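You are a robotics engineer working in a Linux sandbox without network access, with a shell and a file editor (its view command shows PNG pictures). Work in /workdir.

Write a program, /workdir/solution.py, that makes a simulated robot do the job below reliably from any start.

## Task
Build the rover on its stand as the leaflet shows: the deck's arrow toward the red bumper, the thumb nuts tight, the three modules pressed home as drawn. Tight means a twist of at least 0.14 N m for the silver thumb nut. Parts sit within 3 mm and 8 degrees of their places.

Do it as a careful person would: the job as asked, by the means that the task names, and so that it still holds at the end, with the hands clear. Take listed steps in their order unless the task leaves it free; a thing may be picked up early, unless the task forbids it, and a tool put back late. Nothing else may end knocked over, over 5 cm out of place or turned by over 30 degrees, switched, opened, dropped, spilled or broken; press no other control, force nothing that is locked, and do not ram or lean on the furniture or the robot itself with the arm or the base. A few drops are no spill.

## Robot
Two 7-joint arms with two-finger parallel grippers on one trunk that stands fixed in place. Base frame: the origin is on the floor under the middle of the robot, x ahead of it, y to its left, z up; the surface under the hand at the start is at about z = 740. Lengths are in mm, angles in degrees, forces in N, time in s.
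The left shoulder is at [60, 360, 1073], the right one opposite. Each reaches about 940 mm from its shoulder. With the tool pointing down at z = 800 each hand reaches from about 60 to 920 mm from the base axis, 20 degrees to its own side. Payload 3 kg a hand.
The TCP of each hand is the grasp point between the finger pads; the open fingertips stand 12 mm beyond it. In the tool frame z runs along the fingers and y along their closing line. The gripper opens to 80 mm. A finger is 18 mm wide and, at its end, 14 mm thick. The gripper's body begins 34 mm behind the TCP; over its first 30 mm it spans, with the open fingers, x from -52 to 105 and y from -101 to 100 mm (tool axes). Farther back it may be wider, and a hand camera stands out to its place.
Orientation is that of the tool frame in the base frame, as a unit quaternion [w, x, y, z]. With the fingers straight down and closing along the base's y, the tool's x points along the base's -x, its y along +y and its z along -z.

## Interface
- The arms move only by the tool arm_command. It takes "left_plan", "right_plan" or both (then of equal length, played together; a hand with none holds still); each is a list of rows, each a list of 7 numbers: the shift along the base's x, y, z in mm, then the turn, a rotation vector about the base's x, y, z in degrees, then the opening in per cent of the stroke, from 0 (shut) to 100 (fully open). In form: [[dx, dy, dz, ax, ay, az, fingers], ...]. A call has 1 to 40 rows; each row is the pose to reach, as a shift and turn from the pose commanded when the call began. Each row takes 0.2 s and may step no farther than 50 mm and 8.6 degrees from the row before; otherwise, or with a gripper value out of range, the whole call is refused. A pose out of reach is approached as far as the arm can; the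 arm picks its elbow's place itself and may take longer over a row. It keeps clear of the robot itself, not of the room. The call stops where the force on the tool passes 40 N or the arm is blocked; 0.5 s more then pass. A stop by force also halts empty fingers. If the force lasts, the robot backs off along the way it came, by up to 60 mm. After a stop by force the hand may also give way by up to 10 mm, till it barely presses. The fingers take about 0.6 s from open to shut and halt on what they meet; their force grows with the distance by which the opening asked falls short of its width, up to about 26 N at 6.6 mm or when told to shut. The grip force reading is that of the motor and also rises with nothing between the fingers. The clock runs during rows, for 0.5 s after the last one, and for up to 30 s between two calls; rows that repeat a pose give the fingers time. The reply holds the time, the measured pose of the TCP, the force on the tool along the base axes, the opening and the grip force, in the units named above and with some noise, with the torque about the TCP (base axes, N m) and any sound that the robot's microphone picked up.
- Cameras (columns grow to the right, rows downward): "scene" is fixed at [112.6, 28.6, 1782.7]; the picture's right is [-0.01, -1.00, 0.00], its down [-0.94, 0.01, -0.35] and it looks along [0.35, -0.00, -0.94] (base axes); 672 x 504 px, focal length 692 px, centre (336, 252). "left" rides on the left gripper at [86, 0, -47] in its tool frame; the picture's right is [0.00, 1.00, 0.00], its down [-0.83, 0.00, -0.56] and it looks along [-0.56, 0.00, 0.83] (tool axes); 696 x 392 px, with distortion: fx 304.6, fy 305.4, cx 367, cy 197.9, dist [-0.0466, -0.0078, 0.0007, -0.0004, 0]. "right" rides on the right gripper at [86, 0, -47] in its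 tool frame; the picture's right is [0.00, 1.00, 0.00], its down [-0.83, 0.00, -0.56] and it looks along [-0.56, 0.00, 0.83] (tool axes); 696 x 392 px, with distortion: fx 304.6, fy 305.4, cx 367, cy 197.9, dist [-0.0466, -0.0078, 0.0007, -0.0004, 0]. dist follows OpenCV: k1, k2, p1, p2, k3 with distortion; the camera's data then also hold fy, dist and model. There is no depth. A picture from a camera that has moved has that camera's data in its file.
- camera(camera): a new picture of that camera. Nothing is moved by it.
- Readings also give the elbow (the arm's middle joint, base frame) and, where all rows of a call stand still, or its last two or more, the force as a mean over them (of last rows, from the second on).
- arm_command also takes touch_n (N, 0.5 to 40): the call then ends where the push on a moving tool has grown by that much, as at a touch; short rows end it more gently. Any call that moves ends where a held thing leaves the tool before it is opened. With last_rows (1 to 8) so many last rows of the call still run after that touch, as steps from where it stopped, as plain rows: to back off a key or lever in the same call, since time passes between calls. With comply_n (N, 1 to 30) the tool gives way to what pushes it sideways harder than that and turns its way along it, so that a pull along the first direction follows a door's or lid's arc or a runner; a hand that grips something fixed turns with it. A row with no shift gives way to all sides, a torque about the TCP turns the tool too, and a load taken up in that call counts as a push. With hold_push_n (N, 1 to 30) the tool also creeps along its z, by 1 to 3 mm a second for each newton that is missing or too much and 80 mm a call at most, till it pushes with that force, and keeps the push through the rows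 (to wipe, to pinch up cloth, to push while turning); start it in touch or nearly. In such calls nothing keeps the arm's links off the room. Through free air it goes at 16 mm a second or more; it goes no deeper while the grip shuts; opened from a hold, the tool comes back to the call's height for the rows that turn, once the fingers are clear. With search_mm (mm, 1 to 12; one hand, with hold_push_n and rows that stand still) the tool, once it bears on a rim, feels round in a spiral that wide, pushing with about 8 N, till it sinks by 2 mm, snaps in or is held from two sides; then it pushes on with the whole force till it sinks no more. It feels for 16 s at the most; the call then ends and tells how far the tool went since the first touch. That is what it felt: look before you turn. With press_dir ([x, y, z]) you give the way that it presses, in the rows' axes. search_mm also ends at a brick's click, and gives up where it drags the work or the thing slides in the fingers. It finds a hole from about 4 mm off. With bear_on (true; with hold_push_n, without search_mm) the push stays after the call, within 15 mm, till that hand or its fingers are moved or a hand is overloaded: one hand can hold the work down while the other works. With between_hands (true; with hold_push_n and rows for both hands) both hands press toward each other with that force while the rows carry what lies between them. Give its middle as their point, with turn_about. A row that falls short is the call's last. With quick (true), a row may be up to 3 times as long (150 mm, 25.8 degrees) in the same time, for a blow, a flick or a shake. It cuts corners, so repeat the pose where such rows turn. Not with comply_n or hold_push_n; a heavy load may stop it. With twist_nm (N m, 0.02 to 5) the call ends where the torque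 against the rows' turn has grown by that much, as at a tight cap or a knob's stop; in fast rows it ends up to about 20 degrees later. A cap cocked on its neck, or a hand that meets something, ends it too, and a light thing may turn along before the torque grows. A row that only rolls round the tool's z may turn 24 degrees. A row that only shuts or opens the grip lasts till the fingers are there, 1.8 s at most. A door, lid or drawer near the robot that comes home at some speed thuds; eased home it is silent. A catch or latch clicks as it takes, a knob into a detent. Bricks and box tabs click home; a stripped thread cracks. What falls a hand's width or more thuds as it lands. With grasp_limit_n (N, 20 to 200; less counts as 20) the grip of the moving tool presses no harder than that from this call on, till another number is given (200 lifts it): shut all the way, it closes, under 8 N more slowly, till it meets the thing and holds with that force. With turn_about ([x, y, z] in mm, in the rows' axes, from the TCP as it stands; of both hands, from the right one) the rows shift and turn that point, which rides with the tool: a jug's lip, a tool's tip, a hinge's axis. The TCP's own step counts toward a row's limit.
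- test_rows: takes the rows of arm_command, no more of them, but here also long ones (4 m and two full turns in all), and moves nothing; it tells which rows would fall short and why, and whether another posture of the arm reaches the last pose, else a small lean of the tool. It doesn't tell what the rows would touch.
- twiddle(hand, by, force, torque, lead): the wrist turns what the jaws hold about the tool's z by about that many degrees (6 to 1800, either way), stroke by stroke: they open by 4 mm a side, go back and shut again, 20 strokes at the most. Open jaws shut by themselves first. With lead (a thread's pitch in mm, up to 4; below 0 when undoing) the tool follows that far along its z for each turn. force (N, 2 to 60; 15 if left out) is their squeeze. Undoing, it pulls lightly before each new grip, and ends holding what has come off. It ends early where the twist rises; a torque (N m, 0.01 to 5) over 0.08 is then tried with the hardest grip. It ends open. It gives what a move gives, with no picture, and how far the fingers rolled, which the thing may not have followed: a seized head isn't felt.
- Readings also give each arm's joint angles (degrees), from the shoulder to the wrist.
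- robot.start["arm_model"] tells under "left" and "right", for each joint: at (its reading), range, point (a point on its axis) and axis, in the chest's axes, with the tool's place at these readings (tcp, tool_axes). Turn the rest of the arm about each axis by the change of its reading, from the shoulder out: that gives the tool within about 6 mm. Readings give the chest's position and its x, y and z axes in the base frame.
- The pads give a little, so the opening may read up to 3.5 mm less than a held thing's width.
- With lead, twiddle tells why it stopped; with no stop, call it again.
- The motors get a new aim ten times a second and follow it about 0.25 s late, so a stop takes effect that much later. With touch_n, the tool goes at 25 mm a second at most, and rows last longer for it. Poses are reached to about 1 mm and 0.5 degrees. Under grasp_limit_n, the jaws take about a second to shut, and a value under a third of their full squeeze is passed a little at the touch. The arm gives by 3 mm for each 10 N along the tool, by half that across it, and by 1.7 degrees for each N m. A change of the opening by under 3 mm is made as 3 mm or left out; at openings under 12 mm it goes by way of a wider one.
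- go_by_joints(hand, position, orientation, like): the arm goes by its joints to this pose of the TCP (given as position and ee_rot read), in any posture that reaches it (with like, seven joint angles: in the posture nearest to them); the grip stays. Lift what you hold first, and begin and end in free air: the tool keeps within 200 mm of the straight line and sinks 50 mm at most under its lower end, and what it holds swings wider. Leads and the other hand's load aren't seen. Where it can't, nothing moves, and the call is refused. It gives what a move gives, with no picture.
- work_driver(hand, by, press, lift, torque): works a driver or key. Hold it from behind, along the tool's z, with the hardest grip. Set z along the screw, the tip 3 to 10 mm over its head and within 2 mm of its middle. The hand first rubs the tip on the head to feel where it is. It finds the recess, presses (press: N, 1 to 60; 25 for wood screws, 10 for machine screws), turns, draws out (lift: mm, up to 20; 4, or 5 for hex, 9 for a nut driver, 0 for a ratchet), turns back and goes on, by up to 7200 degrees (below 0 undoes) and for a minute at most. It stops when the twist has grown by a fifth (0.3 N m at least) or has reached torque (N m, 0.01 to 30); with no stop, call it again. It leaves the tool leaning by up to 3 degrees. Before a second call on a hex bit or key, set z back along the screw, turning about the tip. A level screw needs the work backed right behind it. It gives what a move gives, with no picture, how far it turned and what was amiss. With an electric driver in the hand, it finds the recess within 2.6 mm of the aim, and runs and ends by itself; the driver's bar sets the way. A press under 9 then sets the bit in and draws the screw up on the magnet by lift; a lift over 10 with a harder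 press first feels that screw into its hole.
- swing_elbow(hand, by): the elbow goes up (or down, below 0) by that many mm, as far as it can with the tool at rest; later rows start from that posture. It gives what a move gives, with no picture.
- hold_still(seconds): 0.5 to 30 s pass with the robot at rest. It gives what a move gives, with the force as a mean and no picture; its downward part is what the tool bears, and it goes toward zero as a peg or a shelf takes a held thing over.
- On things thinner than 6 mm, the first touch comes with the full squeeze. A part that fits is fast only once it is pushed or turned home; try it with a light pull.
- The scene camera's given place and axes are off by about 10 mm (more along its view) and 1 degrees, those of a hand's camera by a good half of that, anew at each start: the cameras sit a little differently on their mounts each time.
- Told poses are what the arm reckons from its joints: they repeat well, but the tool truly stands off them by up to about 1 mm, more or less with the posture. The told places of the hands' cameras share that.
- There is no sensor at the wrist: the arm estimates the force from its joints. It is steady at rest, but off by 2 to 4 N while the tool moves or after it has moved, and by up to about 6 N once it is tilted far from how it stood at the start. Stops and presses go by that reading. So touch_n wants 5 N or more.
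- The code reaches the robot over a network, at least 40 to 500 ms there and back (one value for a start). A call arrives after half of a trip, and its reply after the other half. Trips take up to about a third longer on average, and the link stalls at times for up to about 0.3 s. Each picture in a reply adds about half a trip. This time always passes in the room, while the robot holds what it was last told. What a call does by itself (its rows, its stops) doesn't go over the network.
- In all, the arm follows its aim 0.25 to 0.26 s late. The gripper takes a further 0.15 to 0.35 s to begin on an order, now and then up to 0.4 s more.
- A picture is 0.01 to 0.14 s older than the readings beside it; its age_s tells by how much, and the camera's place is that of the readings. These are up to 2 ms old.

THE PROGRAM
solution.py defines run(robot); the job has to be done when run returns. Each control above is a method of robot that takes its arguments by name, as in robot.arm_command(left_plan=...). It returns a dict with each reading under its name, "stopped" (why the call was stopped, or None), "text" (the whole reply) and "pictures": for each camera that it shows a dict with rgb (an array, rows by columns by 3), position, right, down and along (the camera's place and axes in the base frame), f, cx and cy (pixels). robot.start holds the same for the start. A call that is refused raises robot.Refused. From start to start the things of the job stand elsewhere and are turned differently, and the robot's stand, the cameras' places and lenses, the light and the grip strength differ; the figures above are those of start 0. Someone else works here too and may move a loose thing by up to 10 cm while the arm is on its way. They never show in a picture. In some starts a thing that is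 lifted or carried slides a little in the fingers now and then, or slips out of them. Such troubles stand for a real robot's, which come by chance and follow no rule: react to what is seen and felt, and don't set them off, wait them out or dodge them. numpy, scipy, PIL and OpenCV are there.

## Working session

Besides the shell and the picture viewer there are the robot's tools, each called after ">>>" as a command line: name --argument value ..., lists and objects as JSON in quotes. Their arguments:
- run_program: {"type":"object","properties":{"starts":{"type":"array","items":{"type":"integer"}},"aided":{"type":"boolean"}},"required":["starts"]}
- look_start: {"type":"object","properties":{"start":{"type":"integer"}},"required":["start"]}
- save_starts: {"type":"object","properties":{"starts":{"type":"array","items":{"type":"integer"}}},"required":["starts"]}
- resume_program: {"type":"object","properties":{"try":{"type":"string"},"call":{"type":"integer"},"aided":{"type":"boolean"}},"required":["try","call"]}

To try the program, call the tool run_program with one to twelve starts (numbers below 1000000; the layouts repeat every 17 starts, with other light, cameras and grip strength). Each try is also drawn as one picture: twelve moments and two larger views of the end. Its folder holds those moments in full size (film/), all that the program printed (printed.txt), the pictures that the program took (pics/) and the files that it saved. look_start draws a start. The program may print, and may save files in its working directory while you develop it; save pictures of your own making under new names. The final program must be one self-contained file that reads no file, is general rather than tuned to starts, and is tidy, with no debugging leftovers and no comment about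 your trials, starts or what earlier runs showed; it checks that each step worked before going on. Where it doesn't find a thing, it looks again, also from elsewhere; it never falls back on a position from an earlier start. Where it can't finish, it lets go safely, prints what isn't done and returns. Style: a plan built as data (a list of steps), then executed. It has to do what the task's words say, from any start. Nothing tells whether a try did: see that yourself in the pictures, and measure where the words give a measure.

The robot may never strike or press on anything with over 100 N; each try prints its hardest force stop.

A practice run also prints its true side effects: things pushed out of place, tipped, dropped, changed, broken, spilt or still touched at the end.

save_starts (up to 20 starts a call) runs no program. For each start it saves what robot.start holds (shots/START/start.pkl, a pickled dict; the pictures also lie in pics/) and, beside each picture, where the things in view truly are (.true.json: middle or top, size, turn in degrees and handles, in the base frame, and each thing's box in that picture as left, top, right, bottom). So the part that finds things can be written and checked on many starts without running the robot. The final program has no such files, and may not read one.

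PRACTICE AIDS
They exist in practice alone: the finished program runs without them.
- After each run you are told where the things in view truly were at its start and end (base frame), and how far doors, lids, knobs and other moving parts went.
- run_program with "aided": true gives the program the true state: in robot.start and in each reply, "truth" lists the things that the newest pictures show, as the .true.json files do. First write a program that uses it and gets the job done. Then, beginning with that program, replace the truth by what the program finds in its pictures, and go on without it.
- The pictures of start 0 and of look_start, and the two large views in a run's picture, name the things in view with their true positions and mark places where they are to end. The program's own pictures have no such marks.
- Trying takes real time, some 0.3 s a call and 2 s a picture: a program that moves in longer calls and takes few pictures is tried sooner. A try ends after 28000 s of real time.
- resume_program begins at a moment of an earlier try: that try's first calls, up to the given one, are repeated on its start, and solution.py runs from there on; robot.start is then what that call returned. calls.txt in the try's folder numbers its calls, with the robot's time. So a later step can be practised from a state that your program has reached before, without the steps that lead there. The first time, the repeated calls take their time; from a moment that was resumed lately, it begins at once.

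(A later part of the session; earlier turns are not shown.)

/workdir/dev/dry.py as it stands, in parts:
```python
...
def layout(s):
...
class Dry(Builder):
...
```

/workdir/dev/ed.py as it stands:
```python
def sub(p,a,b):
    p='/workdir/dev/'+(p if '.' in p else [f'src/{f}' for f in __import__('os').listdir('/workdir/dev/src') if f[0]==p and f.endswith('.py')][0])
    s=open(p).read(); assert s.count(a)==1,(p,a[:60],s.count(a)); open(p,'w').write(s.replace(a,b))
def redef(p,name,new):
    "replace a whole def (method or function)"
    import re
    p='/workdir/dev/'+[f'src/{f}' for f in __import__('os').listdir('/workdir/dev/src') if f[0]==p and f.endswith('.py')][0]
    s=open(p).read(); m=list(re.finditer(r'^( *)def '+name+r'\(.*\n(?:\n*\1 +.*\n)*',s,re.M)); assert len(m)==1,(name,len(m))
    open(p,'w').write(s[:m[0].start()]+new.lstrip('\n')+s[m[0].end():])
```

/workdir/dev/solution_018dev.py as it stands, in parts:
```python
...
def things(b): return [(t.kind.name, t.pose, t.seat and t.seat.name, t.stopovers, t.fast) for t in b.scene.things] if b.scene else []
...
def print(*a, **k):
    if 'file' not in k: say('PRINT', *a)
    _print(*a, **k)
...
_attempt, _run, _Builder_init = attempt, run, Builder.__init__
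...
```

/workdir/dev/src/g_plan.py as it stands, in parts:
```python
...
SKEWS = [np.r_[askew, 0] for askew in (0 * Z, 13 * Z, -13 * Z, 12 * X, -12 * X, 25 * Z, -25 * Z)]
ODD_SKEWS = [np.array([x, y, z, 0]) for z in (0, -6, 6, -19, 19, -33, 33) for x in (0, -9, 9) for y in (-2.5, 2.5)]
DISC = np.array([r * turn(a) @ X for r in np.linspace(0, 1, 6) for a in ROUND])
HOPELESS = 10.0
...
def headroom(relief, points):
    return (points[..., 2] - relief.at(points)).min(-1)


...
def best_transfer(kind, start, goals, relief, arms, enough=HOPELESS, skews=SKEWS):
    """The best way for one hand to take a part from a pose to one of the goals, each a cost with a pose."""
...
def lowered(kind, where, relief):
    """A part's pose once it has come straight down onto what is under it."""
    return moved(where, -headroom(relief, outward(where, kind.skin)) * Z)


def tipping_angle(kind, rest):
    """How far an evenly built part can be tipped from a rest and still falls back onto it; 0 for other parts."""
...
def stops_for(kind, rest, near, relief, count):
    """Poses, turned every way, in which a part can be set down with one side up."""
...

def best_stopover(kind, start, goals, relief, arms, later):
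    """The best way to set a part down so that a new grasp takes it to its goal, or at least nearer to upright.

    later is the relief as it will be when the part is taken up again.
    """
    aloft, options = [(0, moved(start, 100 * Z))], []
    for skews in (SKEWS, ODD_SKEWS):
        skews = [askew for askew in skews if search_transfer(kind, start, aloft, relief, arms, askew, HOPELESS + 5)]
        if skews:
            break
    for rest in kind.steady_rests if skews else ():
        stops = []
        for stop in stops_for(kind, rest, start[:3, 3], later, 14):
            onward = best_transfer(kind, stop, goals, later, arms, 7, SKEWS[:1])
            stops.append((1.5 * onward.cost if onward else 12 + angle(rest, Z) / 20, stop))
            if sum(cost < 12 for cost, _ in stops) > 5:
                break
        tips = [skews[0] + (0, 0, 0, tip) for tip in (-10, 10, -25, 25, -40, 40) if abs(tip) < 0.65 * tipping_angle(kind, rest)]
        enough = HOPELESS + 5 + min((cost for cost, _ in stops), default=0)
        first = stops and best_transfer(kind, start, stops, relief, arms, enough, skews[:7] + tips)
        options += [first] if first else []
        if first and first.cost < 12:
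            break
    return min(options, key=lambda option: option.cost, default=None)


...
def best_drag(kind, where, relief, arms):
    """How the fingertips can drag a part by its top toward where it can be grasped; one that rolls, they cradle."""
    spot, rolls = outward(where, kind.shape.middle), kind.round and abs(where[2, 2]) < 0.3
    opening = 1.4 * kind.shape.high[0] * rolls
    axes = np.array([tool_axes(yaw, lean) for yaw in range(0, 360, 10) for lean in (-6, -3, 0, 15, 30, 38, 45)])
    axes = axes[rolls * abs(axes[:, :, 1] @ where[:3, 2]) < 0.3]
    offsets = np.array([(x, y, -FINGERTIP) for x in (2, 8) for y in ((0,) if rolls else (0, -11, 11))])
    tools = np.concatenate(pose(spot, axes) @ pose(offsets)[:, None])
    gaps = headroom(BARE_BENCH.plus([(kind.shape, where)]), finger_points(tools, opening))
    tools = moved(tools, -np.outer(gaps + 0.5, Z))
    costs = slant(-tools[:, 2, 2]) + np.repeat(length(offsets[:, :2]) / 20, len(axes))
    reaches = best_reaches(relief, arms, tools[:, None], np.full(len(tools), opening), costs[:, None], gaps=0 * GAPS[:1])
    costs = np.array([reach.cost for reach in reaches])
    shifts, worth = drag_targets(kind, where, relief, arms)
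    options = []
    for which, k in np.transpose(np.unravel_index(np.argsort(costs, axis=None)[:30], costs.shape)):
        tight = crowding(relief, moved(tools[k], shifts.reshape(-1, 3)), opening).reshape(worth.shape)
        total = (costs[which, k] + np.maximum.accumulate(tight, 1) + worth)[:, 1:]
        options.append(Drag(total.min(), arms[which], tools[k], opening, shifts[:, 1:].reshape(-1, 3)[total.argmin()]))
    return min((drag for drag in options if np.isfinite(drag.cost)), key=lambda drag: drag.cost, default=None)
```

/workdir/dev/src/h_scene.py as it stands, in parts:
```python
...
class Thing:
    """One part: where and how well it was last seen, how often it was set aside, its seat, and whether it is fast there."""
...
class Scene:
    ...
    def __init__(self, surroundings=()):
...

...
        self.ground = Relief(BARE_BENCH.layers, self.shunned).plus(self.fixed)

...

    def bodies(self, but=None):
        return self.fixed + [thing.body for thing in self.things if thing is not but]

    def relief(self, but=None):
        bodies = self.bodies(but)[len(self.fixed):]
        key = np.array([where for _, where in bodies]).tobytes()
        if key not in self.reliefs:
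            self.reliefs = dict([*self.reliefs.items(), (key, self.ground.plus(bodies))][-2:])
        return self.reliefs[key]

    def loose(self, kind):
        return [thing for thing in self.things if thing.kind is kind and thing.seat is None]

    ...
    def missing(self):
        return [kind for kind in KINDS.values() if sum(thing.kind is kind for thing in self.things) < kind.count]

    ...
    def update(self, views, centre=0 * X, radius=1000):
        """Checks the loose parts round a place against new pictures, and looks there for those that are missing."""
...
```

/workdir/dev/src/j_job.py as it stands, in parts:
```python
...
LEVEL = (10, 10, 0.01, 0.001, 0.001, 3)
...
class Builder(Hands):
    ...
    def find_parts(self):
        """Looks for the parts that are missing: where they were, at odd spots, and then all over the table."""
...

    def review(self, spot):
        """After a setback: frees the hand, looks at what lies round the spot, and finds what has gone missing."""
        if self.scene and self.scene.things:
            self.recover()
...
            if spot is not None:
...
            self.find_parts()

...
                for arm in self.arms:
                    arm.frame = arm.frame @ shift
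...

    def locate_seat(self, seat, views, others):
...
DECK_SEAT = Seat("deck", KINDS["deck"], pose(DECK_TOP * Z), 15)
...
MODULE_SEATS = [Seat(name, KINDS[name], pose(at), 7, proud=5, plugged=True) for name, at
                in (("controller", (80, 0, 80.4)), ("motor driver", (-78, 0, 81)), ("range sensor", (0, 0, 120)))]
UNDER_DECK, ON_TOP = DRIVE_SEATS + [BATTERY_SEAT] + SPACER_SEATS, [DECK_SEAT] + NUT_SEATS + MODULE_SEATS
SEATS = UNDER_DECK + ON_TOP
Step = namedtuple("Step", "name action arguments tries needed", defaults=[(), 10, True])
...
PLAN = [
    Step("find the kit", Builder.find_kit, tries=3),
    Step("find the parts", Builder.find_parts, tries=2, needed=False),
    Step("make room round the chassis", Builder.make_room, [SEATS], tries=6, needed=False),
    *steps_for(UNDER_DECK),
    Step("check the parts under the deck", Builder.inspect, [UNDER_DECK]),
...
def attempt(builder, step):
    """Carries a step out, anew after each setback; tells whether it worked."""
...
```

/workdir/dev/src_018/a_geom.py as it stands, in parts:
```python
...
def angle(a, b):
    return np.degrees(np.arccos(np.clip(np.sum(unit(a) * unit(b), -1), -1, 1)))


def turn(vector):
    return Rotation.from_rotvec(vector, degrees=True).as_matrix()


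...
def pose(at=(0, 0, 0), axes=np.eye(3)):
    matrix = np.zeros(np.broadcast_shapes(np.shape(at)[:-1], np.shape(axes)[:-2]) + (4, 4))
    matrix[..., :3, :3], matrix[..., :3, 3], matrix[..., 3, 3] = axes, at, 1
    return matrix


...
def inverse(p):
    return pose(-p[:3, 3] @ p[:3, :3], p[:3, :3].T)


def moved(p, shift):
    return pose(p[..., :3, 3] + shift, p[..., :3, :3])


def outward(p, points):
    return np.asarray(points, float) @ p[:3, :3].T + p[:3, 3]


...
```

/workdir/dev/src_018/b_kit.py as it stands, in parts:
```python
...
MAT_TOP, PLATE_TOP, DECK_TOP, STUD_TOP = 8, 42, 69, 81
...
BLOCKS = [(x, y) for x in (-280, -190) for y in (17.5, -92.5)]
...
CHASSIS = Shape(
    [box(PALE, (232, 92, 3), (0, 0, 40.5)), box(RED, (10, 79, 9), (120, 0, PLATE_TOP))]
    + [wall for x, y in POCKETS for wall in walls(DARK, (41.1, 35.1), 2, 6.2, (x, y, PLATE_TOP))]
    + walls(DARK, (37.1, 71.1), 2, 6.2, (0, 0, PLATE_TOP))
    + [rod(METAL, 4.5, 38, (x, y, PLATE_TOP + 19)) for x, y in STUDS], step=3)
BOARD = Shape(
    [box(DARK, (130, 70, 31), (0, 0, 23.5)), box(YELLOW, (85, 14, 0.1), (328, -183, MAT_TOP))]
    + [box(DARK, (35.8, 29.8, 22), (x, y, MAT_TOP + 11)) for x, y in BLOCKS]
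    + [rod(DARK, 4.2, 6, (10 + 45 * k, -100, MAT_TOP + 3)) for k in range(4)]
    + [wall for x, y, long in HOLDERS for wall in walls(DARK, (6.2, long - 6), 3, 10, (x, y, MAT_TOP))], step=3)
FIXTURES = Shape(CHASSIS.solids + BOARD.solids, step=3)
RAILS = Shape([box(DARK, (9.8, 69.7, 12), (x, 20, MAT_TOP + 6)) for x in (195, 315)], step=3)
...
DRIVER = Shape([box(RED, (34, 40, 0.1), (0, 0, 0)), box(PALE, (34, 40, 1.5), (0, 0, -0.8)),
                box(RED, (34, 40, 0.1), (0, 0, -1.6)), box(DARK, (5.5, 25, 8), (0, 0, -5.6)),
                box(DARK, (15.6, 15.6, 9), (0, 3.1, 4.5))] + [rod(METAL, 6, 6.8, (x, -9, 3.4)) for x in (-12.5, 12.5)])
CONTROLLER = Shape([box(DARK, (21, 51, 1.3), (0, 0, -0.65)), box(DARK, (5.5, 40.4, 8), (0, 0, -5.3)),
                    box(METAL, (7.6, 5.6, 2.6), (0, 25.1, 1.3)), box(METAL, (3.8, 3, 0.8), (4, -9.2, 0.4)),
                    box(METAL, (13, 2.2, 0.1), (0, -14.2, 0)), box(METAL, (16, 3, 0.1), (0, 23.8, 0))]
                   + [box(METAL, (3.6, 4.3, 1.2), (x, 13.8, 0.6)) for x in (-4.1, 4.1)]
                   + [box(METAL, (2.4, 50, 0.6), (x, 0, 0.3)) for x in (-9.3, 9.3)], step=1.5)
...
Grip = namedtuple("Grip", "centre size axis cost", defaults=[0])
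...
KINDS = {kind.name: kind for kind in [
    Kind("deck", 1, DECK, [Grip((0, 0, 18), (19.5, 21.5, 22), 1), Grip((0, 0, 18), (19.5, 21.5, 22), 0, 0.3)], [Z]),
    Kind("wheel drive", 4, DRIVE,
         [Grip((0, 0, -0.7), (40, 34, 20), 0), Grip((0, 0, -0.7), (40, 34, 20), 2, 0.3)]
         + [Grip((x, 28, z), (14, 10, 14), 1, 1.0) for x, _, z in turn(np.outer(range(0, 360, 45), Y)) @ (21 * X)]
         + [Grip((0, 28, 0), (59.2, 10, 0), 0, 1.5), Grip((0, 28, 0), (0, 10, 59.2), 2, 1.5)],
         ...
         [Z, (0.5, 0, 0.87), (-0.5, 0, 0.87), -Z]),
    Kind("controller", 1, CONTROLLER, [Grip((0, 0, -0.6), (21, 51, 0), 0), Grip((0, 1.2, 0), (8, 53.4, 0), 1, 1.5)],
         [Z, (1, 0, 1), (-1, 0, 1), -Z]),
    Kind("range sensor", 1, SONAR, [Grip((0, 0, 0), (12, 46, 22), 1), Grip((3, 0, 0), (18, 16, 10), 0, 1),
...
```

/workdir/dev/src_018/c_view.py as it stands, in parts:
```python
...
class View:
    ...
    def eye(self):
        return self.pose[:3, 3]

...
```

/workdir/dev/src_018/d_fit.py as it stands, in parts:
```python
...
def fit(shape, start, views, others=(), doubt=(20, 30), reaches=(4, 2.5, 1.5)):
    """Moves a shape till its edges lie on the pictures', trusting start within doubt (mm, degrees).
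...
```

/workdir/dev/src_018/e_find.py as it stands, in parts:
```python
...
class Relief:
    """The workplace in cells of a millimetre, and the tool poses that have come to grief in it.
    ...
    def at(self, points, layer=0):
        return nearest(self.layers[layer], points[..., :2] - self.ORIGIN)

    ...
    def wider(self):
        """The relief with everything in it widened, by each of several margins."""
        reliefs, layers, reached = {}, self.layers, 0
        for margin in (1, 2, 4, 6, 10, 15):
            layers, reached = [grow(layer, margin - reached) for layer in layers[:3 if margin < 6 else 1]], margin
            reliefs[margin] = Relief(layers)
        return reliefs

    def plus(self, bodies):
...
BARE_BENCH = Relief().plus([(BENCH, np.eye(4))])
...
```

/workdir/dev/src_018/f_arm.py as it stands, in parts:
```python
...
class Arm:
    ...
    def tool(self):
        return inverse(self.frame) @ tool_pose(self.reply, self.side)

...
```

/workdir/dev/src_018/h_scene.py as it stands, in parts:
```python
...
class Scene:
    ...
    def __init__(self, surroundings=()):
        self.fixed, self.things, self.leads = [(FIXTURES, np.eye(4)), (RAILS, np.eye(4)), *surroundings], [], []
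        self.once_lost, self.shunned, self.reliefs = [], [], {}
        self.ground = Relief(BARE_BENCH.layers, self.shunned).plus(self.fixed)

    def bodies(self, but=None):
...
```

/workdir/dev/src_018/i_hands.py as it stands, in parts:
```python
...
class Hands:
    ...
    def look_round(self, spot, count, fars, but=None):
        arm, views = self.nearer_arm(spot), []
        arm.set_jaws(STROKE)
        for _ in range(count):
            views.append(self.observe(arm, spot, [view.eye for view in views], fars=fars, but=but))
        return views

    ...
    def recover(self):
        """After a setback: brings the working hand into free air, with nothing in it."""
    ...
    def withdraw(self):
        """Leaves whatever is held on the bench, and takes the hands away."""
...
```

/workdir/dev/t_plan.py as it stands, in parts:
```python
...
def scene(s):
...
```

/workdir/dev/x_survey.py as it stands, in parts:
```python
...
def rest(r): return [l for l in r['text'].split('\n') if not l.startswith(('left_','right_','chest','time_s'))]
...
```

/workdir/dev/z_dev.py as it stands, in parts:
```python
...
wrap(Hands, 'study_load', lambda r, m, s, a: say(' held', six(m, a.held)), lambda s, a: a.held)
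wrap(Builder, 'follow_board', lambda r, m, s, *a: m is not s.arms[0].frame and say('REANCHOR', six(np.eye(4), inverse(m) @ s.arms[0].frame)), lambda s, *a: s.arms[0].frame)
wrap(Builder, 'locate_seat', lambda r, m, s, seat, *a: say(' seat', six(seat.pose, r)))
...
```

```bash
cd /workdir/dev; python - <<'E'
from ed import *
redef('j','follow_board','''    def follow_board(self):
        """Looks whether the work board, which lies loose, has been shifted, and keeps the frame on it."""
        views = self.look_round(np.array([0, -70, PLATE_TOP]), 3, (250, 290))
        riders = [(CHASSIS, np.eye(4))] + self.scene.bodies()[1:]
        still = fit(BOARD, np.eye(4), views, riders, (0.3, 0.03), (2,))[1]
        guesses = pose(sorted(itertools.product(range(-60, 61, 20), range(-60, 61, 20), [0]), key=length))
        wide = (fit(FIXTURES, guess, views, (), LEVEL, (28, 18, 11))[0] for guess in guesses if still < 0.35)
        for guess in itertools.chain([np.eye(4)], wide):
            shift, share = fit(BOARD, guess, views, [(shape, guess @ at) for shape, at in riders], LEVEL, (12, 7, 4, 2))
            if share > max(still + 0.15, 0.55):
                for arm in self.arms:
                    arm.frame = arm.frame @ shift
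                return self.scene.leave_behind(inverse(shift))
''')
redef('j','review','''    def review(self, spot):
        """After a setback: frees the hand, looks at what lies round the spot, and finds what has gone missing."""
        if self.scene and self.scene.things:
            self.recover()
            self.follow_board()
            if spot is not None:
                self.scene.update(self.look_round(spot, 3, (190, 240)), spot, 90)
            self.find_parts()
''')
sub('h','''        self.fixed, self.things, self.leads = [(FIXTURES, np.eye(4)), (RAILS, np.eye(4)), *surroundings], [], []
        self.once_lost, self.shunned, self.reliefs = [], [], {}
        self.ground = Relief(BARE_BENCH.layers, self.shunned).plus(self.fixed)
''','''        self.things, self.leads, self.once_lost, self.shunned = [], [], [], []
        self.surround(surroundings)

    def surround(self, surroundings):
        self.fixed, self.reliefs = [(FIXTURES, np.eye(4)), (RAILS, np.eye(4)), *surroundings], {}
        self.ground = Relief(BARE_BENCH.layers, self.shunned).plus(self.fixed)

    def leave_behind(self, shift):
        """Shifts all that isn't on the work board, as the frame goes along with the board."""
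        self.surround([(shape, shift @ where) for shape, where in self.fixed[2:]])
        for thing in self.things:
            if BARE_BENCH.at(thing.spot) < 1:
                thing.pose = shift @ thing.pose
''')
E
cat src/a_geom.py | sed -n 1,110p; cat z_dev.py; cat /tmp/dryA.txt /tmp/dryB.txt | cut -c1-420
```

```text
"""Builds the rover kit on its stand with two arms and their hand cameras.

Lengths are in mm and angles in degrees; a pose is a 4 x 4 matrix.
"""
import copy
import itertools
from collections import namedtuple
from contextlib import contextmanager, nullcontext
from functools import cached_property

import cv2
import numpy as np
from scipy import ndimage
from scipy.optimize import least_squares
from scipy.spatial.transform import Rotation

# ---------------------------------------------------------------- geometry

X, Y, Z = np.eye(3)


def unit(v):
    v = np.asarray(v, float)
    return v / np.maximum(np.linalg.norm(v, axis=-1, keepdims=True), 1e-9)


def length(v):
    return np.linalg.norm(v, axis=-1)


def ramp(value, zero, one):
    return np.clip((value - zero) / (one - zero), 0, 1)


def angle(a, b):
    return np.degrees(np.arccos(np.clip(np.sum(unit(a) * unit(b), -1), -1, 1)))


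def turn(vector):
    return Rotation.from_rotvec(vector, degrees=True).as_matrix()


def turn_vector(matrix):
    return Rotation.from_matrix(matrix).as_rotvec(degrees=True)


def turn_onto(a, b):
    """The shortest turn that takes direction a to direction b."""
    axis = np.cross(a, b)
    if length(axis) < 1e-6:
        axis = np.cross(a, X if abs(a[0]) < 0.9 else Y)
    return turn(unit(axis) * angle(a, b))


def pose(at=(0, 0, 0), axes=np.eye(3)):
    matrix = np.zeros(np.broadcast_shapes(np.shape(at)[:-1], np.shape(axes)[:-2]) + (4, 4))
    matrix[..., :3, :3], matrix[..., :3, 3], matrix[..., 3, 3] = axes, at, 1
    return matrix


def nudge(six):
    return pose(six[:3], turn(six[3:]))


def inverse(p):
    return pose(-p[:3, 3] @ p[:3, :3], p[:3, :3].T)


def moved(p, shift):
    return pose(p[..., :3, 3] + shift, p[..., :3, :3])


def outward(p, points):
    return np.asarray(points, float) @ p[:3, :3].T + p[:3, 3]


def carried(poses, points):
    """The same points under each of many poses."""
    return points @ poses[:, :3, :3].swapaxes(1, 2) + poses[:, None, :3, 3]


def inward(p, points):
    return (np.asarray(points, float) - p[:3, 3]) @ p[:3, :3]


def difference(a, b):
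    """The shift and turn, in the outer axes, that take pose a to pose b."""
    swing = turn_vector(b[..., :3, :3] @ a[..., :3, :3].swapaxes(-1, -2))
    return np.concatenate([b[..., :3, 3] - a[..., :3, 3], swing], -1)


def stepped(p, six):
    return pose(p[..., :3, 3] + six[..., :3], turn(six[..., 3:]) @ p[..., :3, :3])


def apart(a, b):
    six = difference(a, b)
    return length(six[..., :3]), length(six[..., 3:])


def directions(count):
    """Evenly spread unit vectors."""
    k = np.arange(count) + 0.5
    z, around = 1 - 2 * k / count, np.pi * (1 + 5 ** 0.5) * k
    return np.c_[np.sqrt(1 - z * z) * np.cos(around), np.sqrt(1 - z * z) * np.sin(around), z]


# ---------------------------------------------------------------- shapes

PALE, WHITE, METAL, DARK, BLUE, YELLOW, GREEN, RED, ORANGE, MIXED = range(10)


# ================================================================ development wrapper
import pickle, time, os, sys, traceback, glob
np.set_printoptions(precision=1, suppress=True, linewidth=200)
cv2.setNumThreads(1)
_OUT = open('log.txt', 'w'); _T0 = time.time(); _N = [0]; _TS = [0]
def say(*a): print(f'#{_N[0]}', *a, file=_OUT, flush=True)
def fmt(p): return f"({p[0,3]:.1f},{p[1,3]:.1f},{p[2,3]:.1f} t{angle(p[:3,2],Z):.0f})"
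def six(a, b): return ' '.join(f'{v:.1f}' for v in difference(a, b))
class Spy:
    def __init__(s, r): s.r = r; s.start = r.start; s.Refused = r.Refused
    def __getattr__(s, name):
        def call(**k):
            t = time.time()
            try: r = getattr(s.r, name)(**k)
            except s.Refused as e: say('REFUSED', name, e); raise
            _N[0] += 1; _TS[0] = r.get('time_s', _TS[0])
            h = k.get('hand') or ('left' if 'left_plan' in k else 'right' if 'right_plan' in k else None)
            extra = [l[:170] for l in r['text'].split('\n') if not l.startswith(('left_', 'right_', 'chest', 'time_s', 'stops so far', 'left joints allow', 'right joints allow'))]
            if h: say('  .', name[:3], h[0], len(k.get(h + '_plan', [])), r[h + '_position'], 'F', r[h + '_wrist_force'], 'M', r[h + '_wrist_torque'], 'op', r[h + '_opening'], r[h + '_finger_force'], f"q{np.array(r[h + '_joint angles']).astype(int).tolist()} {time.time() - t:.1f}s")
            if h and extra: say('  NOTE', extra)
            return r
        return call
def wrap(owner, name, after=None, before=None):
    f = owner[name] if isinstance(owner, dict) else getattr(owner, name)
    def g(*a, **k):
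        m = before(*a, **k) if before else None
        r = f(*a, **k)
        if after: after(r, m, *a, **k)
        return r
    g.__name__ = name
    owner.__setitem__(name, g) if isinstance(owner, dict) else setattr(owner, name, g)
_B = [None]; os.makedirs('views', exist_ok=True)
def things(b): return [(t.kind.name, t.pose, t.seat and t.seat.name, t.stopovers, t.fast) for t in b.scene.things] if b.scene else []
def _look(v, m, arm):
    d = {k: x for k, x in v.__dict__.items() if k != 'rgb'}
    pickle.dump(dict(view=d, png=cv2.imencode('.png', v.rgb)[1], side=arm.side, things=things(_B[0]), load=arm.load and _B[0].scene.things.index(arm.load), held=arm.held, frame=arm.frame, correction=arm.correction), open(f'views/{_N[0]}.pkl', 'wb')); say('  look')
wrap(Arm, 'look', _look)
wrap(Hands, 'take', before=lambda s, t, tr: say('TAKE', t.kind.name, fmt(t.pose), f"{tr.arm.side} c{tr.cost:.1f} w{tr.width:.0f} op{tr.pick.opening:.0f}/{tr.put.opening:.0f} {angle(tr.pick.tool[:3,2],-Z):.0f}/{angle(tr.put.tool[:3,2],-Z):.0f} ->", fmt(tr.put.tool @ tr.held)))
wrap(Hands, 'refind', lambda r, m, s, t, v: say(' refind', six(m, t.pose)), lambda s, t, v: t.pose)
wrap(Hands, 'study_load', lambda r, m, s, a: say(' held', six(m, a.held)), lambda s, a: a.held)
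wrap(Builder, 'follow_board', lambda r, m, s, *a: m is not s.arms[0].frame and say('REANCHOR', six(np.eye(4), inverse(m) @ s.arms[0].frame)), lambda s, *a: s.arms[0].frame)
wrap(Builder, 'locate_seat', lambda r, m, s, seat, *a: say(' seat', six(seat.pose, r)))
wrap(Hands, 'drag', lambda r, m, s, t: say('DRAG', t.kind.name, r, fmt(m), fmt(t.pose)), lambda s, t: t.pose)
wrap(Arm, 'sink', lambda r, m, a, low, *x: say(f' sink {a.load and a.load.kind.name} above {a.tool[2,3] - low:.1f}', fmt(a.tool @ a.held), 'F', a.reading('wrist_force')))
wrap(Builder, 'push', lambda r, m, s, a, low, *x: say(f' push snap {a.snapped} above {a.tool[2,3] - low - 3:.1f}', 'F', a.reading('wrist_force')))
wrap(Builder, 'stroke', lambda r, m, s, a, t, a0, a1, *x: say(f' stroke {a1 - a0} twist {r[1]:.2f}', fmt(r[0])))
wrap(Arm, 'settle', lambda r, m, a, g, *x, **k: say('  settle', r, _N[0] - m, six(g, a.tool)), lambda *a, **k: _N[0])
wrap(globals(), 'confirm', lambda r, m, k, w, *a, **kw: say('  confirm', k.name, r and f'{r.score:.2f}/{r.share:.2f} {six(w, r.pose)}'))
wrap(globals(), 'identify', lambda r, m, spot, *a: say('  identify', spot, r and f'{r.kind.name} {r.score:.2f}/{r.share:.2f} {fmt(r.pose)}'))
wrap(globals(), 'fit', lambda r, m, sh, st, *a, **k: sys._getframe(2).f_code.co_name not in ('search', 'confirm') and say('  fit', sys._getframe(2).f_code.co_name, f'{r[1]:.2f}', six(st, r[0])))
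_print = print
def print(*a, **k):
    if 'file' not in k: say('PRINT', *a)
    _print(*a, **k)
def checkpoint(b, n):
    arms = [{k: x for k, x in a.__dict__.items() if k not in ('robot', 'linkage', 'reply', 'load')} | dict(link=a.linkage.__dict__) for a in b.arms]
    extra = {k: v for k, v in b.__dict__.items() if k not in ('arms', 'scene', 'working')}
    pickle.dump(dict(step=n, arms=arms, extra=extra, working=b.working and b.working.side, things=things(b), fixed=[([tuple(x) for x in s.solids], s.step, p) for s, p in b.scene.fixed[2:]]), open(f'ck{_N[0]}.pkl', 'wb'))
def restore(robot, f):
    d = pickle.load(open(f, 'rb')); b = Builder.__new__(Builder); b.arms = []; b.__dict__.update(d['extra'])
    for x in d['arms']:
        a = Arm.__new__(Arm); a.linkage = Linkage.__new__(Linkage); a.linkage.__dict__.update(x.pop('link')); a.__dict__.update(x, robot=robot, reply=robot.start, load=None, snapped=False); b.arms.append(a)
    b.working = next((a for a in b.arms if a.side == d['working']), None)
    b.scene = Scene([(Shape([Solid(*x) for x in s], st), p) for s, st, p in d['fixed']])
    for n, p, seat, so, *fast in d['things']:
        t = Thing(KINDS[n], p); t.fast = any(fast); t.stopovers = so; t.seat = next((s for s in SEATS if s.name == seat), None); b.scene.things.append(t)
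    return b, d['step']
RESUME, UNTIL, ONLY = None, 99, None
_attempt, _run, _Builder_init = attempt, run, Builder.__init__
def attempt(b, step, *a, **k):
    _B[0] = b; n = [s.name for s in PLAN].index(step.name) if step.name in [s.name for s in PLAN] else -1
    if n == UNTIL: checkpoint(b, n)
    if n >= UNTIL: return True
    say('STEP', n, step.name, f'sim {_TS[0]:.0f} real {time.time() - _T0:.0f} cpu {time.process_time():.0f}')
    if b.scene and n >= 0: checkpoint(b, n)
    return _attempt(b, step, *a, **k)
def run(robot):
    robot = Spy(robot)
    try:
        if RESUME:
            b, n = restore(robot, RESUME); _B[0] = b; _N[0] = int(RESUME.split('ck')[-1][:-4])
            if callable(ONLY): ONLY(b)
            else:
                for step in [PLAN[k] for k in ONLY] if ONLY else PLAN[n:]:
                    if not attempt(b, step) and step.needed: break
                b.withdraw()
        else: _run(robot)
    except Exception: say('CRASH', traceback.format_exc()); raise
    import resource
    say('END', f'sim {_TS[0]:.0f} real {time.time() - _T0:.0f} cpu {time.process_time():.0f} mem {resource.getrusage(0).ru_maxrss >> 10}')
0 104s [spa(70,69,t2) r0.3 7/7 t0]; [thu(38,-58,t3) r1.4 11/7 t0]; [con(111,-75,t4) r2.2 4/8 t0]; [thu(-177,-206,t89) l3.7 10/42 t0]; [ran(272,114,t92) r8.4 2/0 t90]; ran(-41,-169,t90) r4.6 45/45
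1 72s [whe(-367,-162,t26) l5.5 26/26 t26]; [thu(314,-203,t21) r4.2 33/12 t0]; ran(408,-132,t100) r5.8 48/52
9 98s [thu(16,62,t1) l1.5 15/15 t0]; [thu(344,-202,t53) r3.6 15/28 t0]; ran(368,-96,t91) r4.4 46/45
10 91s [whe(-181,126,t89) l12.5 14/14 t90]; [whe(-346,-50,t90) l7.0 47/51 t26]; [thu(2,-207,t88) l3.6 18/35 t0]
11 18s ran(219,-58,t90) r4.3 45/45
```

```bash
cd /workdir/dev; cat > t_near.py <<'E'
from dry import *
import lib
s=int(sys.argv[1]); b=layout(s); print(b.arms[0].frame[:3,3])
b.scene.things=[Thing(x.kind,x.pose) for x in UNDER_DECK+[DECK_SEAT]]; R=b.scene.relief(); k=KINDS['thumb nut']
for y in (-80,-72,-64,-56,-48,56,64,72):
    row=[]
    for x in (-110,-85,-60,-40,0,40,85):
        p=pose((x,y,14)); tr=best_transfer(k,p,[(0,moved(p,100*Z))],R,b.arms,15,SKEWS[:1])
        if tr: row.append(f'{tr.cost:4.1f}/{angle(tr.pick.tool[:3,2],-Z):2.0f}')
        else:
            d=best_drag(k,p,R,b.arms); row.append('  drag ' if d else '   --  ')
    print(y,' '.join(row),flush=True)
E
sleep 200; cat /tmp/dryA.txt /tmp/dryB.txt | cut -c1-330; timeout 350 python t_near.py 1
```

```text
0 104s [spa(70,69,t2) r0.3 7/7 t0]; [thu(38,-58,t3) r1.4 11/7 t0]; [con(111,-75,t4) r2.2 4/8 t0]; [thu(-177,-206,t89) l3.7 10/42 t0]; [ran(272,114,t92) r8.4 2/0 t90]; ran(-41,-169,t90) r4.6 45/45
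1 72s [whe(-367,-162,t26) l5.5 26/26 t26]; [thu(314,-203,t21) r4.2 33/12 t0]; ran(408,-132,t100) r5.8 48/52
2 169s [thu(10,77,t3) r6.4 25/22 t0]; [whe(-194,-176,t27) r5.2 12/11 t26]; [thu(172,-202,t50) l3.3 21/5 t0]; [thu(-106,-207,t90) r4.0 15/35 t0]; [mot(401,-47,t0) r3.8 7/8 t0]; [ran(422,-131,t93) r13.4 27/30 t90]; [ran(-1,-169,t90) r7.8 0/0 t90]; ran(-2,-168,t90) r4.9 45/45
3 148s [spa(53,97,t88) r10.7 5/0 t90]; [thu(34,-104,t2) r1.7 7/8 t0]; [thu(27,-65,t2) r1.7 16/15 t0]; [mot(117,82,t1) r1.6 8/7 t0]; [whe(-168,-35,t89) l10.9 6/6 t90]; [whe(-345,-41,t90) l6.8 47/51 t26]; [spa(80,-165,t90) l5.9 52/28 t0]; [thu(342,-208,t90) r4.0 2/50 t0]; [ran(301,104,t117) r8.5 12/15 t90]; ran(146,-165,t90) r4.7 
9 98s [thu(16,62,t1) l1.5 15/15 t0]; [thu(344,-202,t53) r3.6 15/28 t0]; ran(368,-96,t91) r4.4 46/45
10 91s [whe(-181,126,t89) l12.5 14/14 t90]; [whe(-346,-50,t90) l7.0 47/51 t26]; [thu(2,-207,t88) l3.6 18/35 t0]
11 18s ran(219,-58,t90) r4.3 45/45
12 150s [spa(31,99,t91) r12.0 4/0 t90]; [con(156,-72,t1) r0.8 7/7 t0]; [spa(-0,-175,t90) l5.5 52/28 t0]; [spa(304,97,t90) r11.8 2/0 t90]; [spa(-50,-175,t90) r4.4 30/50 t0]; [thu(-195,-205,t91) r3.5 18/35 t0]; [ran(349,-120,t89) r7.2 4/0 t90]; ran(-4,-167,t90) r4.0 45/45
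13 42s [thu(-7,-64,t1) l1.7 15/15 t0]; [ran(237,-68,t89) r7.2 1/0 t90]; ran(-62,-158,t90) r4.3 45/45
14 53s [thu(24,-59,t2) l2.6 9/18 t0]; [ran(207,104,t101) l18.1 20/68 t90]; [whe(-317,-44,t26) l3.6 4/4 t26]
15 33s [thu(4,91,t49) l1.5 27/12 t0]; [ran(404,-89,t102) r9.1 27/15 t90]; ran(-50,-159,t90) r4.7 45/45
16 67s [thu(15,-63,t2) l1.6 15/15 t0]; [thu(351,-201,t53) r3.5 15/28 t0]; [con(217,91,t2) r2.8 2/0 t0]; [ran(302,-67,t102) r7.3 12/0 t90]; ran(-73,-168,t90) r4.6 45/45
[457.54  81.56 740.48]
-80  1.9/15  1.7/15  1.6/15  1.4/ 7  1.2/15  1.1/ 7  1.0/15
-72  2.5/23  2.3/23  4.5/45  2.3/23  2.8/30  2.2/23  1.9/23
-64  3.6/30    --      --     drag   3.0/30   drag     --  
-56  5.3/30    --      --     drag   4.4/45   drag     --  
```

```bash
cd /workdir/dev; grep -c FAILED /tmp/dryA.txt /tmp/dryB.txt; cat /tmp/dryA.txt | tail -5 | cut -c1-300; python - <<'E'
from ed import *
sub('g',"for x in (2, 8) for y in","for x in (2, 8, 14)[:3 - rolls] for y in")
sub('b','''[Grip((0, 0, -0.6), (21, 51, 0), 0), Grip((0, 1.2, 0), (8, 53.4, 0), 1, 1.5)],
''','''[Grip((0, 0, -0.6), (21, 51, 0), 0), Grip((0, 1.2, 0), (8, 53.4, 0), 1, 1.5),
                                       Grip((0, 0, -5.3), (5.5, 40.4, 8), 1, 1)],
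''')
sub('g','''        tips = [skews[0] + (0, 0, 0, tip) for tip in (-10, 10, -25, 25, -40, 40) if abs(tip) < 0.65 * tipping_angle(kind, rest)]
''','''        overturned = start[2, 2] < -0.7 < rest[2] and kind.shape in (CONTROLLER, DRIVER)
        tips = [skews[0] + (0, 0, 0, tip) for tip in (-10, 10, -25, 25, -40, 40)
                if overturned or abs(tip) < 0.65 * tipping_angle(kind, rest)]
''')
E
cat > t_over.py <<'E'
from dry import *
import lib
lib.print=lambda *a:None
for s in eval(sys.argv[1]):
  for seat in MODULE_SEATS[:2]:
    b=layout(s); rng=b.rng=np.random.default_rng(s); k=seat.kind; t0=time.time()
    b.scene.things=[Thing(x.kind,x.pose) for x in SEATS[:-3]]
    for t,x in zip(b.scene.things,SEATS): t.seat=x
    R=b.scene.relief()
    while 1:
        p=lowered(k,pose(rng.uniform((-200,-150,0),(200,90,0)),turn(rng.uniform(0,360)*Z)@turn(180*Y)),BARE_BENCH)
        if headroom(R.wider[4],outward(p,k.skin))>-.5: break
    t=Thing(k,p); b.scene.things.append(t)
    ok=attempt(b,Step('x',Dry.place,[seat],2))
    print(s,k.name,ok,f'{time.time()-t0:.0f}s','; '.join(b.out)[:330],flush=True)
E
(timeout 550 python t_over.py "range(0,5)" > /tmp/oA.txt 2>&1 &); timeout 550 python t_over.py "range(5,10)"; cat /tmp/oA.txt
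```

```text
/tmp/dryA.txt:0
/tmp/dryB.txt:0
4 116s [bat(-46,-99,t1) l1.4 1/0 t0]; [spa(110,98,t92) l19.0 2/0 t90]; [whe(-257,-176,t26) l5.4 19/19 t26]; [spa(-340,-35,t90) l5.5 30/50 t0]; [thu(101,-206,t90) l3.4 30/20 t0]; [ran(430,-54,t92) r7.7 2/0 t90]; ran(-0,-169,t90) r4.8 45/45
5 54s [con(121,121,t5) r1.9 16/15 t0]; [thu(-219,-207,t89) r3.4 14/35 t0]; [ran(415,-105,t93) r5.8 5/8 t90]
6 47s [thu(-3,93,t20) l2.6 2/13 t0]; [con(60,97,t47) r5.7 17/30 t0]; [ran(405,-115,t97) r7.9 7/0 t90]; ran(-52,-159,t90) r4.4 45/45
7 48s [spa(90,70,t0) l0.1 0/0 t0]; [thu(25,57,t1) l1.3 8/7 t0]; [con(281,-61,t45) r3.7 30/15 t0]; [ran(430,-88,t93) r8.2 3/0 t90]; ran(-72,-158,t90) r4.2 45/45
8 52s [whe(-171,-29,t89) l10.9 7/6 t90]; [whe(-348,-37,t90) l7.0 47/51 t26]; [ran(407,-13,t96) r8.2 6/0 t90]; ran(-53,-168,t90) r4.3 45/45
5 controller False 66s DRAG con(-26.0,83.8,8.8 t180) [-52.  30.   0.]; [con(-78,114,t180) l24.6 8/8 t180]; [con(-71,-145,t180) l23.5 0/0 t180]; [con(-91,-164,t180) l23.5 0/0 t180]; [con(-111,-166,t180) l23.5 0/0 t180]; [con(-79,-166,t180) l23.5 0/0 t180]; [con(-71,-156,t180) l23.5 0/0 t180]; [con(-89,-145,t180) l23.5 0/0 t180]; [con(-79,-166,t180) l23
5 motor driver True 17s [mot(-180,90,t180) l21.0 0/0 t180]; [mot(-280,18,t180) r13.6 45/65 t30]
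6 controller False 65s [con(72,-120,t180) l26.7 7/8 t180]; [con(-49,-165,t180) l23.5 0/0 t180]; [con(-89,-145,t180) l23.5 0/0 t180]; [con(-89,-154,t180) l23.5 0/0 t180]; [con(-69,-156,t180) l23.5 0/0 t180]; [con(-31,-156,t180) l23.5 0/0 t180]; [con(-81,-146,t180) l23.5 0/0 t180]; [con(-69,-166,t180) l23.5 0/0 t180]; [con(-99,-154,t180) l23.5 0/0 t180]
6 motor driver True 27s [mot(72,-120,t180) l22.7 0/0 t180]; [mot(-30,-155,t180) l21.1 8/8 t180]; [mot(-60,-145,t180) l21.0 0/0 t180]; [mot(-100,-165,t180) r12.5 45/65 t30]
7 controller False 74s [con(-114,-112,t180) l25.3 0/0 t180]; [con(-99,-166,t180) l23.5 0/0 t180]; [con(-51,-166,t180) l23.5 0/0 t180]; [con(-111,-156,t180) l23.5 0/0 t180]; [con(-69,-166,t180) l23.5 0/0 t180]; [con(-79,-164,t180) l23.5 0/0 t180]; [con(-59,-155,t180) l23.5 0/0 t180]; [con(-89,-144,t180) l23.5 0/0 t180]; [con(-69,-156,t180) l23.5 0/0 t1
7 motor driver True 7s [mot(-114,-112,t180) l13.2 45/65 t30]
8 controller True 43s [con(-69,87,t180) l24.9 23/22 t180]; [con(-191,-92,t180) l22.6 0/0 t180]; [con(-189,-93,t180) l21.9 8/8 t180]; [con(-189,-93,t180) l18.8 30/65 t45]; con(-68,-153,t45) l4.5 22/23
8 motor driver True 21s [mot(-69,87,t180) l21.9 8/8 t180]; [mot(-90,-145,t180) l21.1 8/8 t180]; [mot(-90,-155,t180) l10.6 53/58 t30]
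9 controller True 60s [con(148,-81,t180) l23.8 0/0 t180]; [con(-71,-146,t180) l23.5 0/0 t180]; [con(-71,-144,t180) l23.5 0/0 t180]; [con(0,-164,t180) l23.5 0/0 t180]; [con(-0,-164,t180) l23.5 0/0 t180]; [con(-79,-154,t180) l23.5 0/0 t180]; [con(-281,17,t180) l10.7 52/42 t45]
9 motor driver True 40s [mot(-189,-45,t180) l23.0 8/8 t180]; [mot(-190,-92,t180) l21.0 0/0 t180]; [mot(-190,-92,t180) l21.0 0/0 t180]; [mot(-80,-145,t180) l21.0 0/0 t180]; [mot(-100,-145,t180) l11.0 53/58 t30]
0 controller False 71s [con(143,-142,t180) r23.8 0/0 t180]; [con(-41,-145,t180) r23.5 0/0 t180]; [con(0,-166,t180) r23.5 0/0 t180]; [con(-61,-145,t180) r23.5 0/0 t180]; [con(-41,-165,t180) r23.5 0/0 t180]; [con(-49,-166,t180) r23.5 0/0 t180]; [con(-61,-164,t180) r23.5 0/0 t180]; [con(-49,-165,t180) r23.5 0/0 t180]; [con(-59,-164,t180) r23.5 0/0 t180];
0 motor driver True 11s [mot(55,-85,t180) r22.0 8/8 t180]; [mot(-40,-165,t180) r11.2 45/65 t30]
1 controller True 37s DRAG con(4.7,78.1,8.8 t180) [-21.  21.   0.]; DRAG con(-16.5,99.3,8.8 t180) [26. 15.  0.]; [con(9,114,t180) l27.4 14/8 t180]; [con(-279,17,t180) l11.9 60/35 t45]
1 motor driver True 16s [mot(5,78,t180) l24.0 22/22 t180]; [mot(0,-165,t180) r21.4 0/0 t180]; [mot(0,-165,t180) l11.9 52/58 t30]
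2 controller False 75s [con(-157,-125,t180) r27.4 0/0 t180]; [con(-41,-166,t180) r23.6 0/0 t180]; [con(-1,-165,t180) r23.6 0/0 t180]; [con(-29,-154,t180) r23.6 0/0 t180]; [con(-39,-165,t180) r23.6 0/0 t180]; [con(1,-164,t180) r23.6 0/0 t180]; [con(-31,-156,t180) r23.6 0/0 t180]; [con(-40,-166,t180) r23.7 0/0 t180]; [con(-39,-164,t180) r23.7 0/0 t180];
2 motor driver True 21s [mot(-157,-125,t180) r24.7 8/8 t180]; [mot(-90,-145,t180) r21.4 8/8 t180]; [mot(-0,-165,t180) r12.5 53/58 t30]
3 controller True 83s [con(-162,-46,t180) l25.3 0/0 t180]; [con(-40,-166,t180) l23.5 0/0 t180]; [con(-39,-146,t180) l23.5 0/0 t180]; [con(-89,-156,t180) l23.5 0/0 t180]; [con(-99,-164,t180) l23.5 0/0 t180]; [con(-59,-156,t180) l23.5 0/0 t180]; [con(-189,-92,t180) l22.5 8/8 t180]; [con(-191,-92,t180) l22.5 0/0 t180]; [con(-190,-91,t180) l18.3 30/65 t4
3 motor driver True 13s [mot(-162,-46,t180) l21.9 8/8 t180]; [mot(-110,-155,t180) r12.5 45/65 t30]
4 controller True 45s [con(177,-27,t180) l25.1 15/15 t180]; [con(-59,-155,t180) r24.1 0/0 t180]; [con(-39,-164,t180) r23.8 0/0 t180]; [con(1,-165,t180) l23.8 0/0 t180]; [con(-279,18,t180) l11.7 60/35 t45]
4 motor driver True 14s [mot(-60,-96,t180) r24.3 15/15 t180]; [mot(-40,-165,t180) l10.1 60/50 t30]
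```

```bash
cd /workdir/dev; python - <<'E'
from ed import *
sub('g','''        overturned = start[2, 2] < -0.7 < rest[2] and kind.shape in (CONTROLLER, DRIVER)
        tips = [skews[0] + (0, 0, 0, tip) for tip in (-10, 10, -25, 25, -40, 40)
                if overturned or abs(tip) < 0.65 * tipping_angle(kind, rest)]
''','''        tips = [skews[0] + tip for tip in TIPS if abs(tip[3]) < 0.65 * tipping_angle(kind, rest)]
''')
sub('g','''DISC = np''','''TIPS = [np.array([0, 0, 0, tip]) for tip in (-10, 10, -25, 25, -40, 40)]
DISC = np''')
sub('g','''    aloft, options = [(0, moved(start, 100 * Z))], []
''','''    if kind.shape in (CONTROLLER, DRIVER) and start[2, 2] < -0.7:
        return best_turnover(kind, start, relief, arms, later)
    aloft, options = [(0, moved(start, 100 * Z))], []
''')
sub('g','''def best_stopover(''','''def best_turnover(kind, start, relief, arms, later):
    """The best way to tip a circuit board from its back onto its side, or to bring it to where that can be done."""
    near = np.r_[np.mean(BLOCKS, 0), MAT_TOP]
    sides = [(0, stop) for rest in kind.steady_rests[1:3] for stop in stops_for(kind, rest, near, later, 40)]
    direct, backs = best_transfer(kind, start, sides, relief, arms, skews=TIPS[2:]), []
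    for stop in () if direct else stops_for(kind, -Z, near, later, 60):
        onward = best_transfer(kind, stop, sides, later, arms, HOPELESS - 1, TIPS[4:])
        backs += [(onward.cost, stop)] if onward else []
    return best_transfer(kind, start, backs, relief, arms, 2.5 * HOPELESS) if backs else direct


def best_stopover(''')
E
(timeout 550 python t_over.py "range(0,5)" > /tmp/oA.txt 2>&1 &); timeout 550 python t_over.py "range(5,10)"; sleep 20; cat /tmp/oA.txt
```

```text
5 controller True 30s DRAG con(-26.0,83.8,8.8 t180) [-52.  30.   0.]; [con(-78,114,t180) l10.7 8/8 t180]; [con(-281,18,t180) l7.0 38/57 t45]; con(-280,-95,t45) r3.5 23/23
5 motor driver True 14s [mot(-180,90,t180) l8.4 0/0 t180]; [mot(-190,-92,t180) l9.4 67/43 t30]
6 controller True 13s [con(72,-120,t180) l12.8 7/8 t180]; [con(-281,17,t180) l6.0 52/42 t45]
6 motor driver True 15s [mot(72,-120,t180) l8.9 22/23 t180]; [mot(-280,18,t180) l9.5 52/58 t30]
7 controller True 14s [con(-114,-112,t180) l11.3 0/0 t180]; [con(-281,17,t180) l7.0 38/57 t45]; con(-278,-94,t45) l4.4 23/23
7 motor driver True 14s [mot(-114,-112,t180) l8.7 15/15 t180]; [mot(-280,-92,t180) l8.6 68/43 t30]
8 controller True 12s [con(-69,87,t180) l11.1 23/22 t180]; [con(-281,-93,t180) l6.0 52/42 t45]; con(-278,16,t45) l3.5 15/30
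8 motor driver True 14s [mot(-69,87,t180) l8.6 15/15 t180]; [mot(-280,18,t180) l7.6 60/50 t30]
9 controller True 9s [con(148,-81,t180) l10.7 0/0 t180]; [con(-281,-92,t180) l7.8 60/35 t45]; con(-279,20,t45) l3.8 30/15
9 motor driver True 13s [mot(-189,-45,t180) l9.5 8/8 t180]; [mot(-280,-92,t180) l9.0 52/58 t30]
0 controller True 16s [con(143,-142,t180) l10.1 0/0 t180]; [con(-281,17,t180) l7.2 38/57 t45]; con(-187,-93,t45) r3.7 15/30
0 motor driver True 29s [mot(55,-85,t180) l8.7 15/15 t180]; [mot(-280,18,t180) l8.3 0/0 t180]; [mot(-60,-155,t180) l8.4 60/50 t30]
1 controller True 12s [con(5,78,t180) l13.4 30/30 t180]; [con(-281,17,t180) l6.0 52/42 t45]; con(-278,16,t45) l3.6 8/38
1 motor driver True 12s [mot(5,78,t180) l11.3 25/22 t180]; [mot(-280,17,t180) l7.9 60/50 t30]
2 controller True 14s [con(-157,-125,t180) r13.9 7/8 t180]; [con(-189,-92,t180) l7.5 60/35 t45]
2 motor driver True 16s [mot(-157,-125,t180) r12.2 7/8 t180]; [mot(-80,-165,t180) l8.8 60/50 t30]
3 controller True 13s [con(-162,-46,t180) l11.3 0/0 t180]; [con(-281,-93,t180) l6.4 52/42 t45]
3 motor driver True 14s [mot(-162,-46,t180) l8.9 8/8 t180]; [mot(-80,-165,t180) l8.1 60/50 t30]
4 controller True 10s [con(177,-27,t180) l12.9 15/15 t180]; [con(-281,17,t180) l7.4 38/57 t45]; con(-280,-95,t45) l4.6 0/45
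4 motor driver True 13s [mot(-60,-96,t180) l11.1 15/15 t180]; [mot(-280,-92,t180) l8.9 60/50 t30]
```

```bash
cd /workdir/dev; cat > x_over.py <<'E'

def _overturn(b, name):
    t = b.scene.loose(KINDS[name])[0]; k = t.kind; near = np.array([-160, -120, 8])
    for _ in range(4):
        if t.pose[2, 2] < -0.7: return
        R = b.scene.relief(t)
        backs = [(0, s) for s in stops_for(k, -Z, np.array([-20, -160, 8]), R, 60) if s[2, 3] < 25]
        tr = best_transfer(k, t.pose, backs, R, b.arms, 11, TIPS[2:])
        if not tr:
            sides = [(on.cost, s) for rest in k.steady_rests[1:3] for s in stops_for(k, rest, np.array([-235, -37, 8]), R, 40) if (on := best_transfer(k, s, backs, R, b.arms, 10, TIPS[4:]))]
            tr = best_transfer(k, t.pose, sides, R, b.arms, 30)
        b.shift(t, tr)
def ONLY(b):
    for name in ('motor driver', 'controller'): _attempt(b, Step('overturn', _overturn, [name], 5))
    for step in PLAN[22:26]: attempt(b, step)
    b.withdraw()
E
cat build.sh; bash build.sh dev 'RESUME="/workdir/runs/015_start2/ck938.pkl"' x_over.py
```

```text
#!/usr/bin/env bash
# build.sh            -> final solution;  build.sh dev "python lines" [extra file] -> with logging wrapper
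cd /workdir/dev
cat src/*.py > ../solution.py
if [ "$1" = dev ]; then cat z_dev.py >> ../solution.py; [ -n "$3" ] && cat $3 >> ../solution.py; echo "$2" >> ../solution.py; fi
python -m py_compile ../solution.py && wc -l ../solution.py
2396 ../solution.py
```

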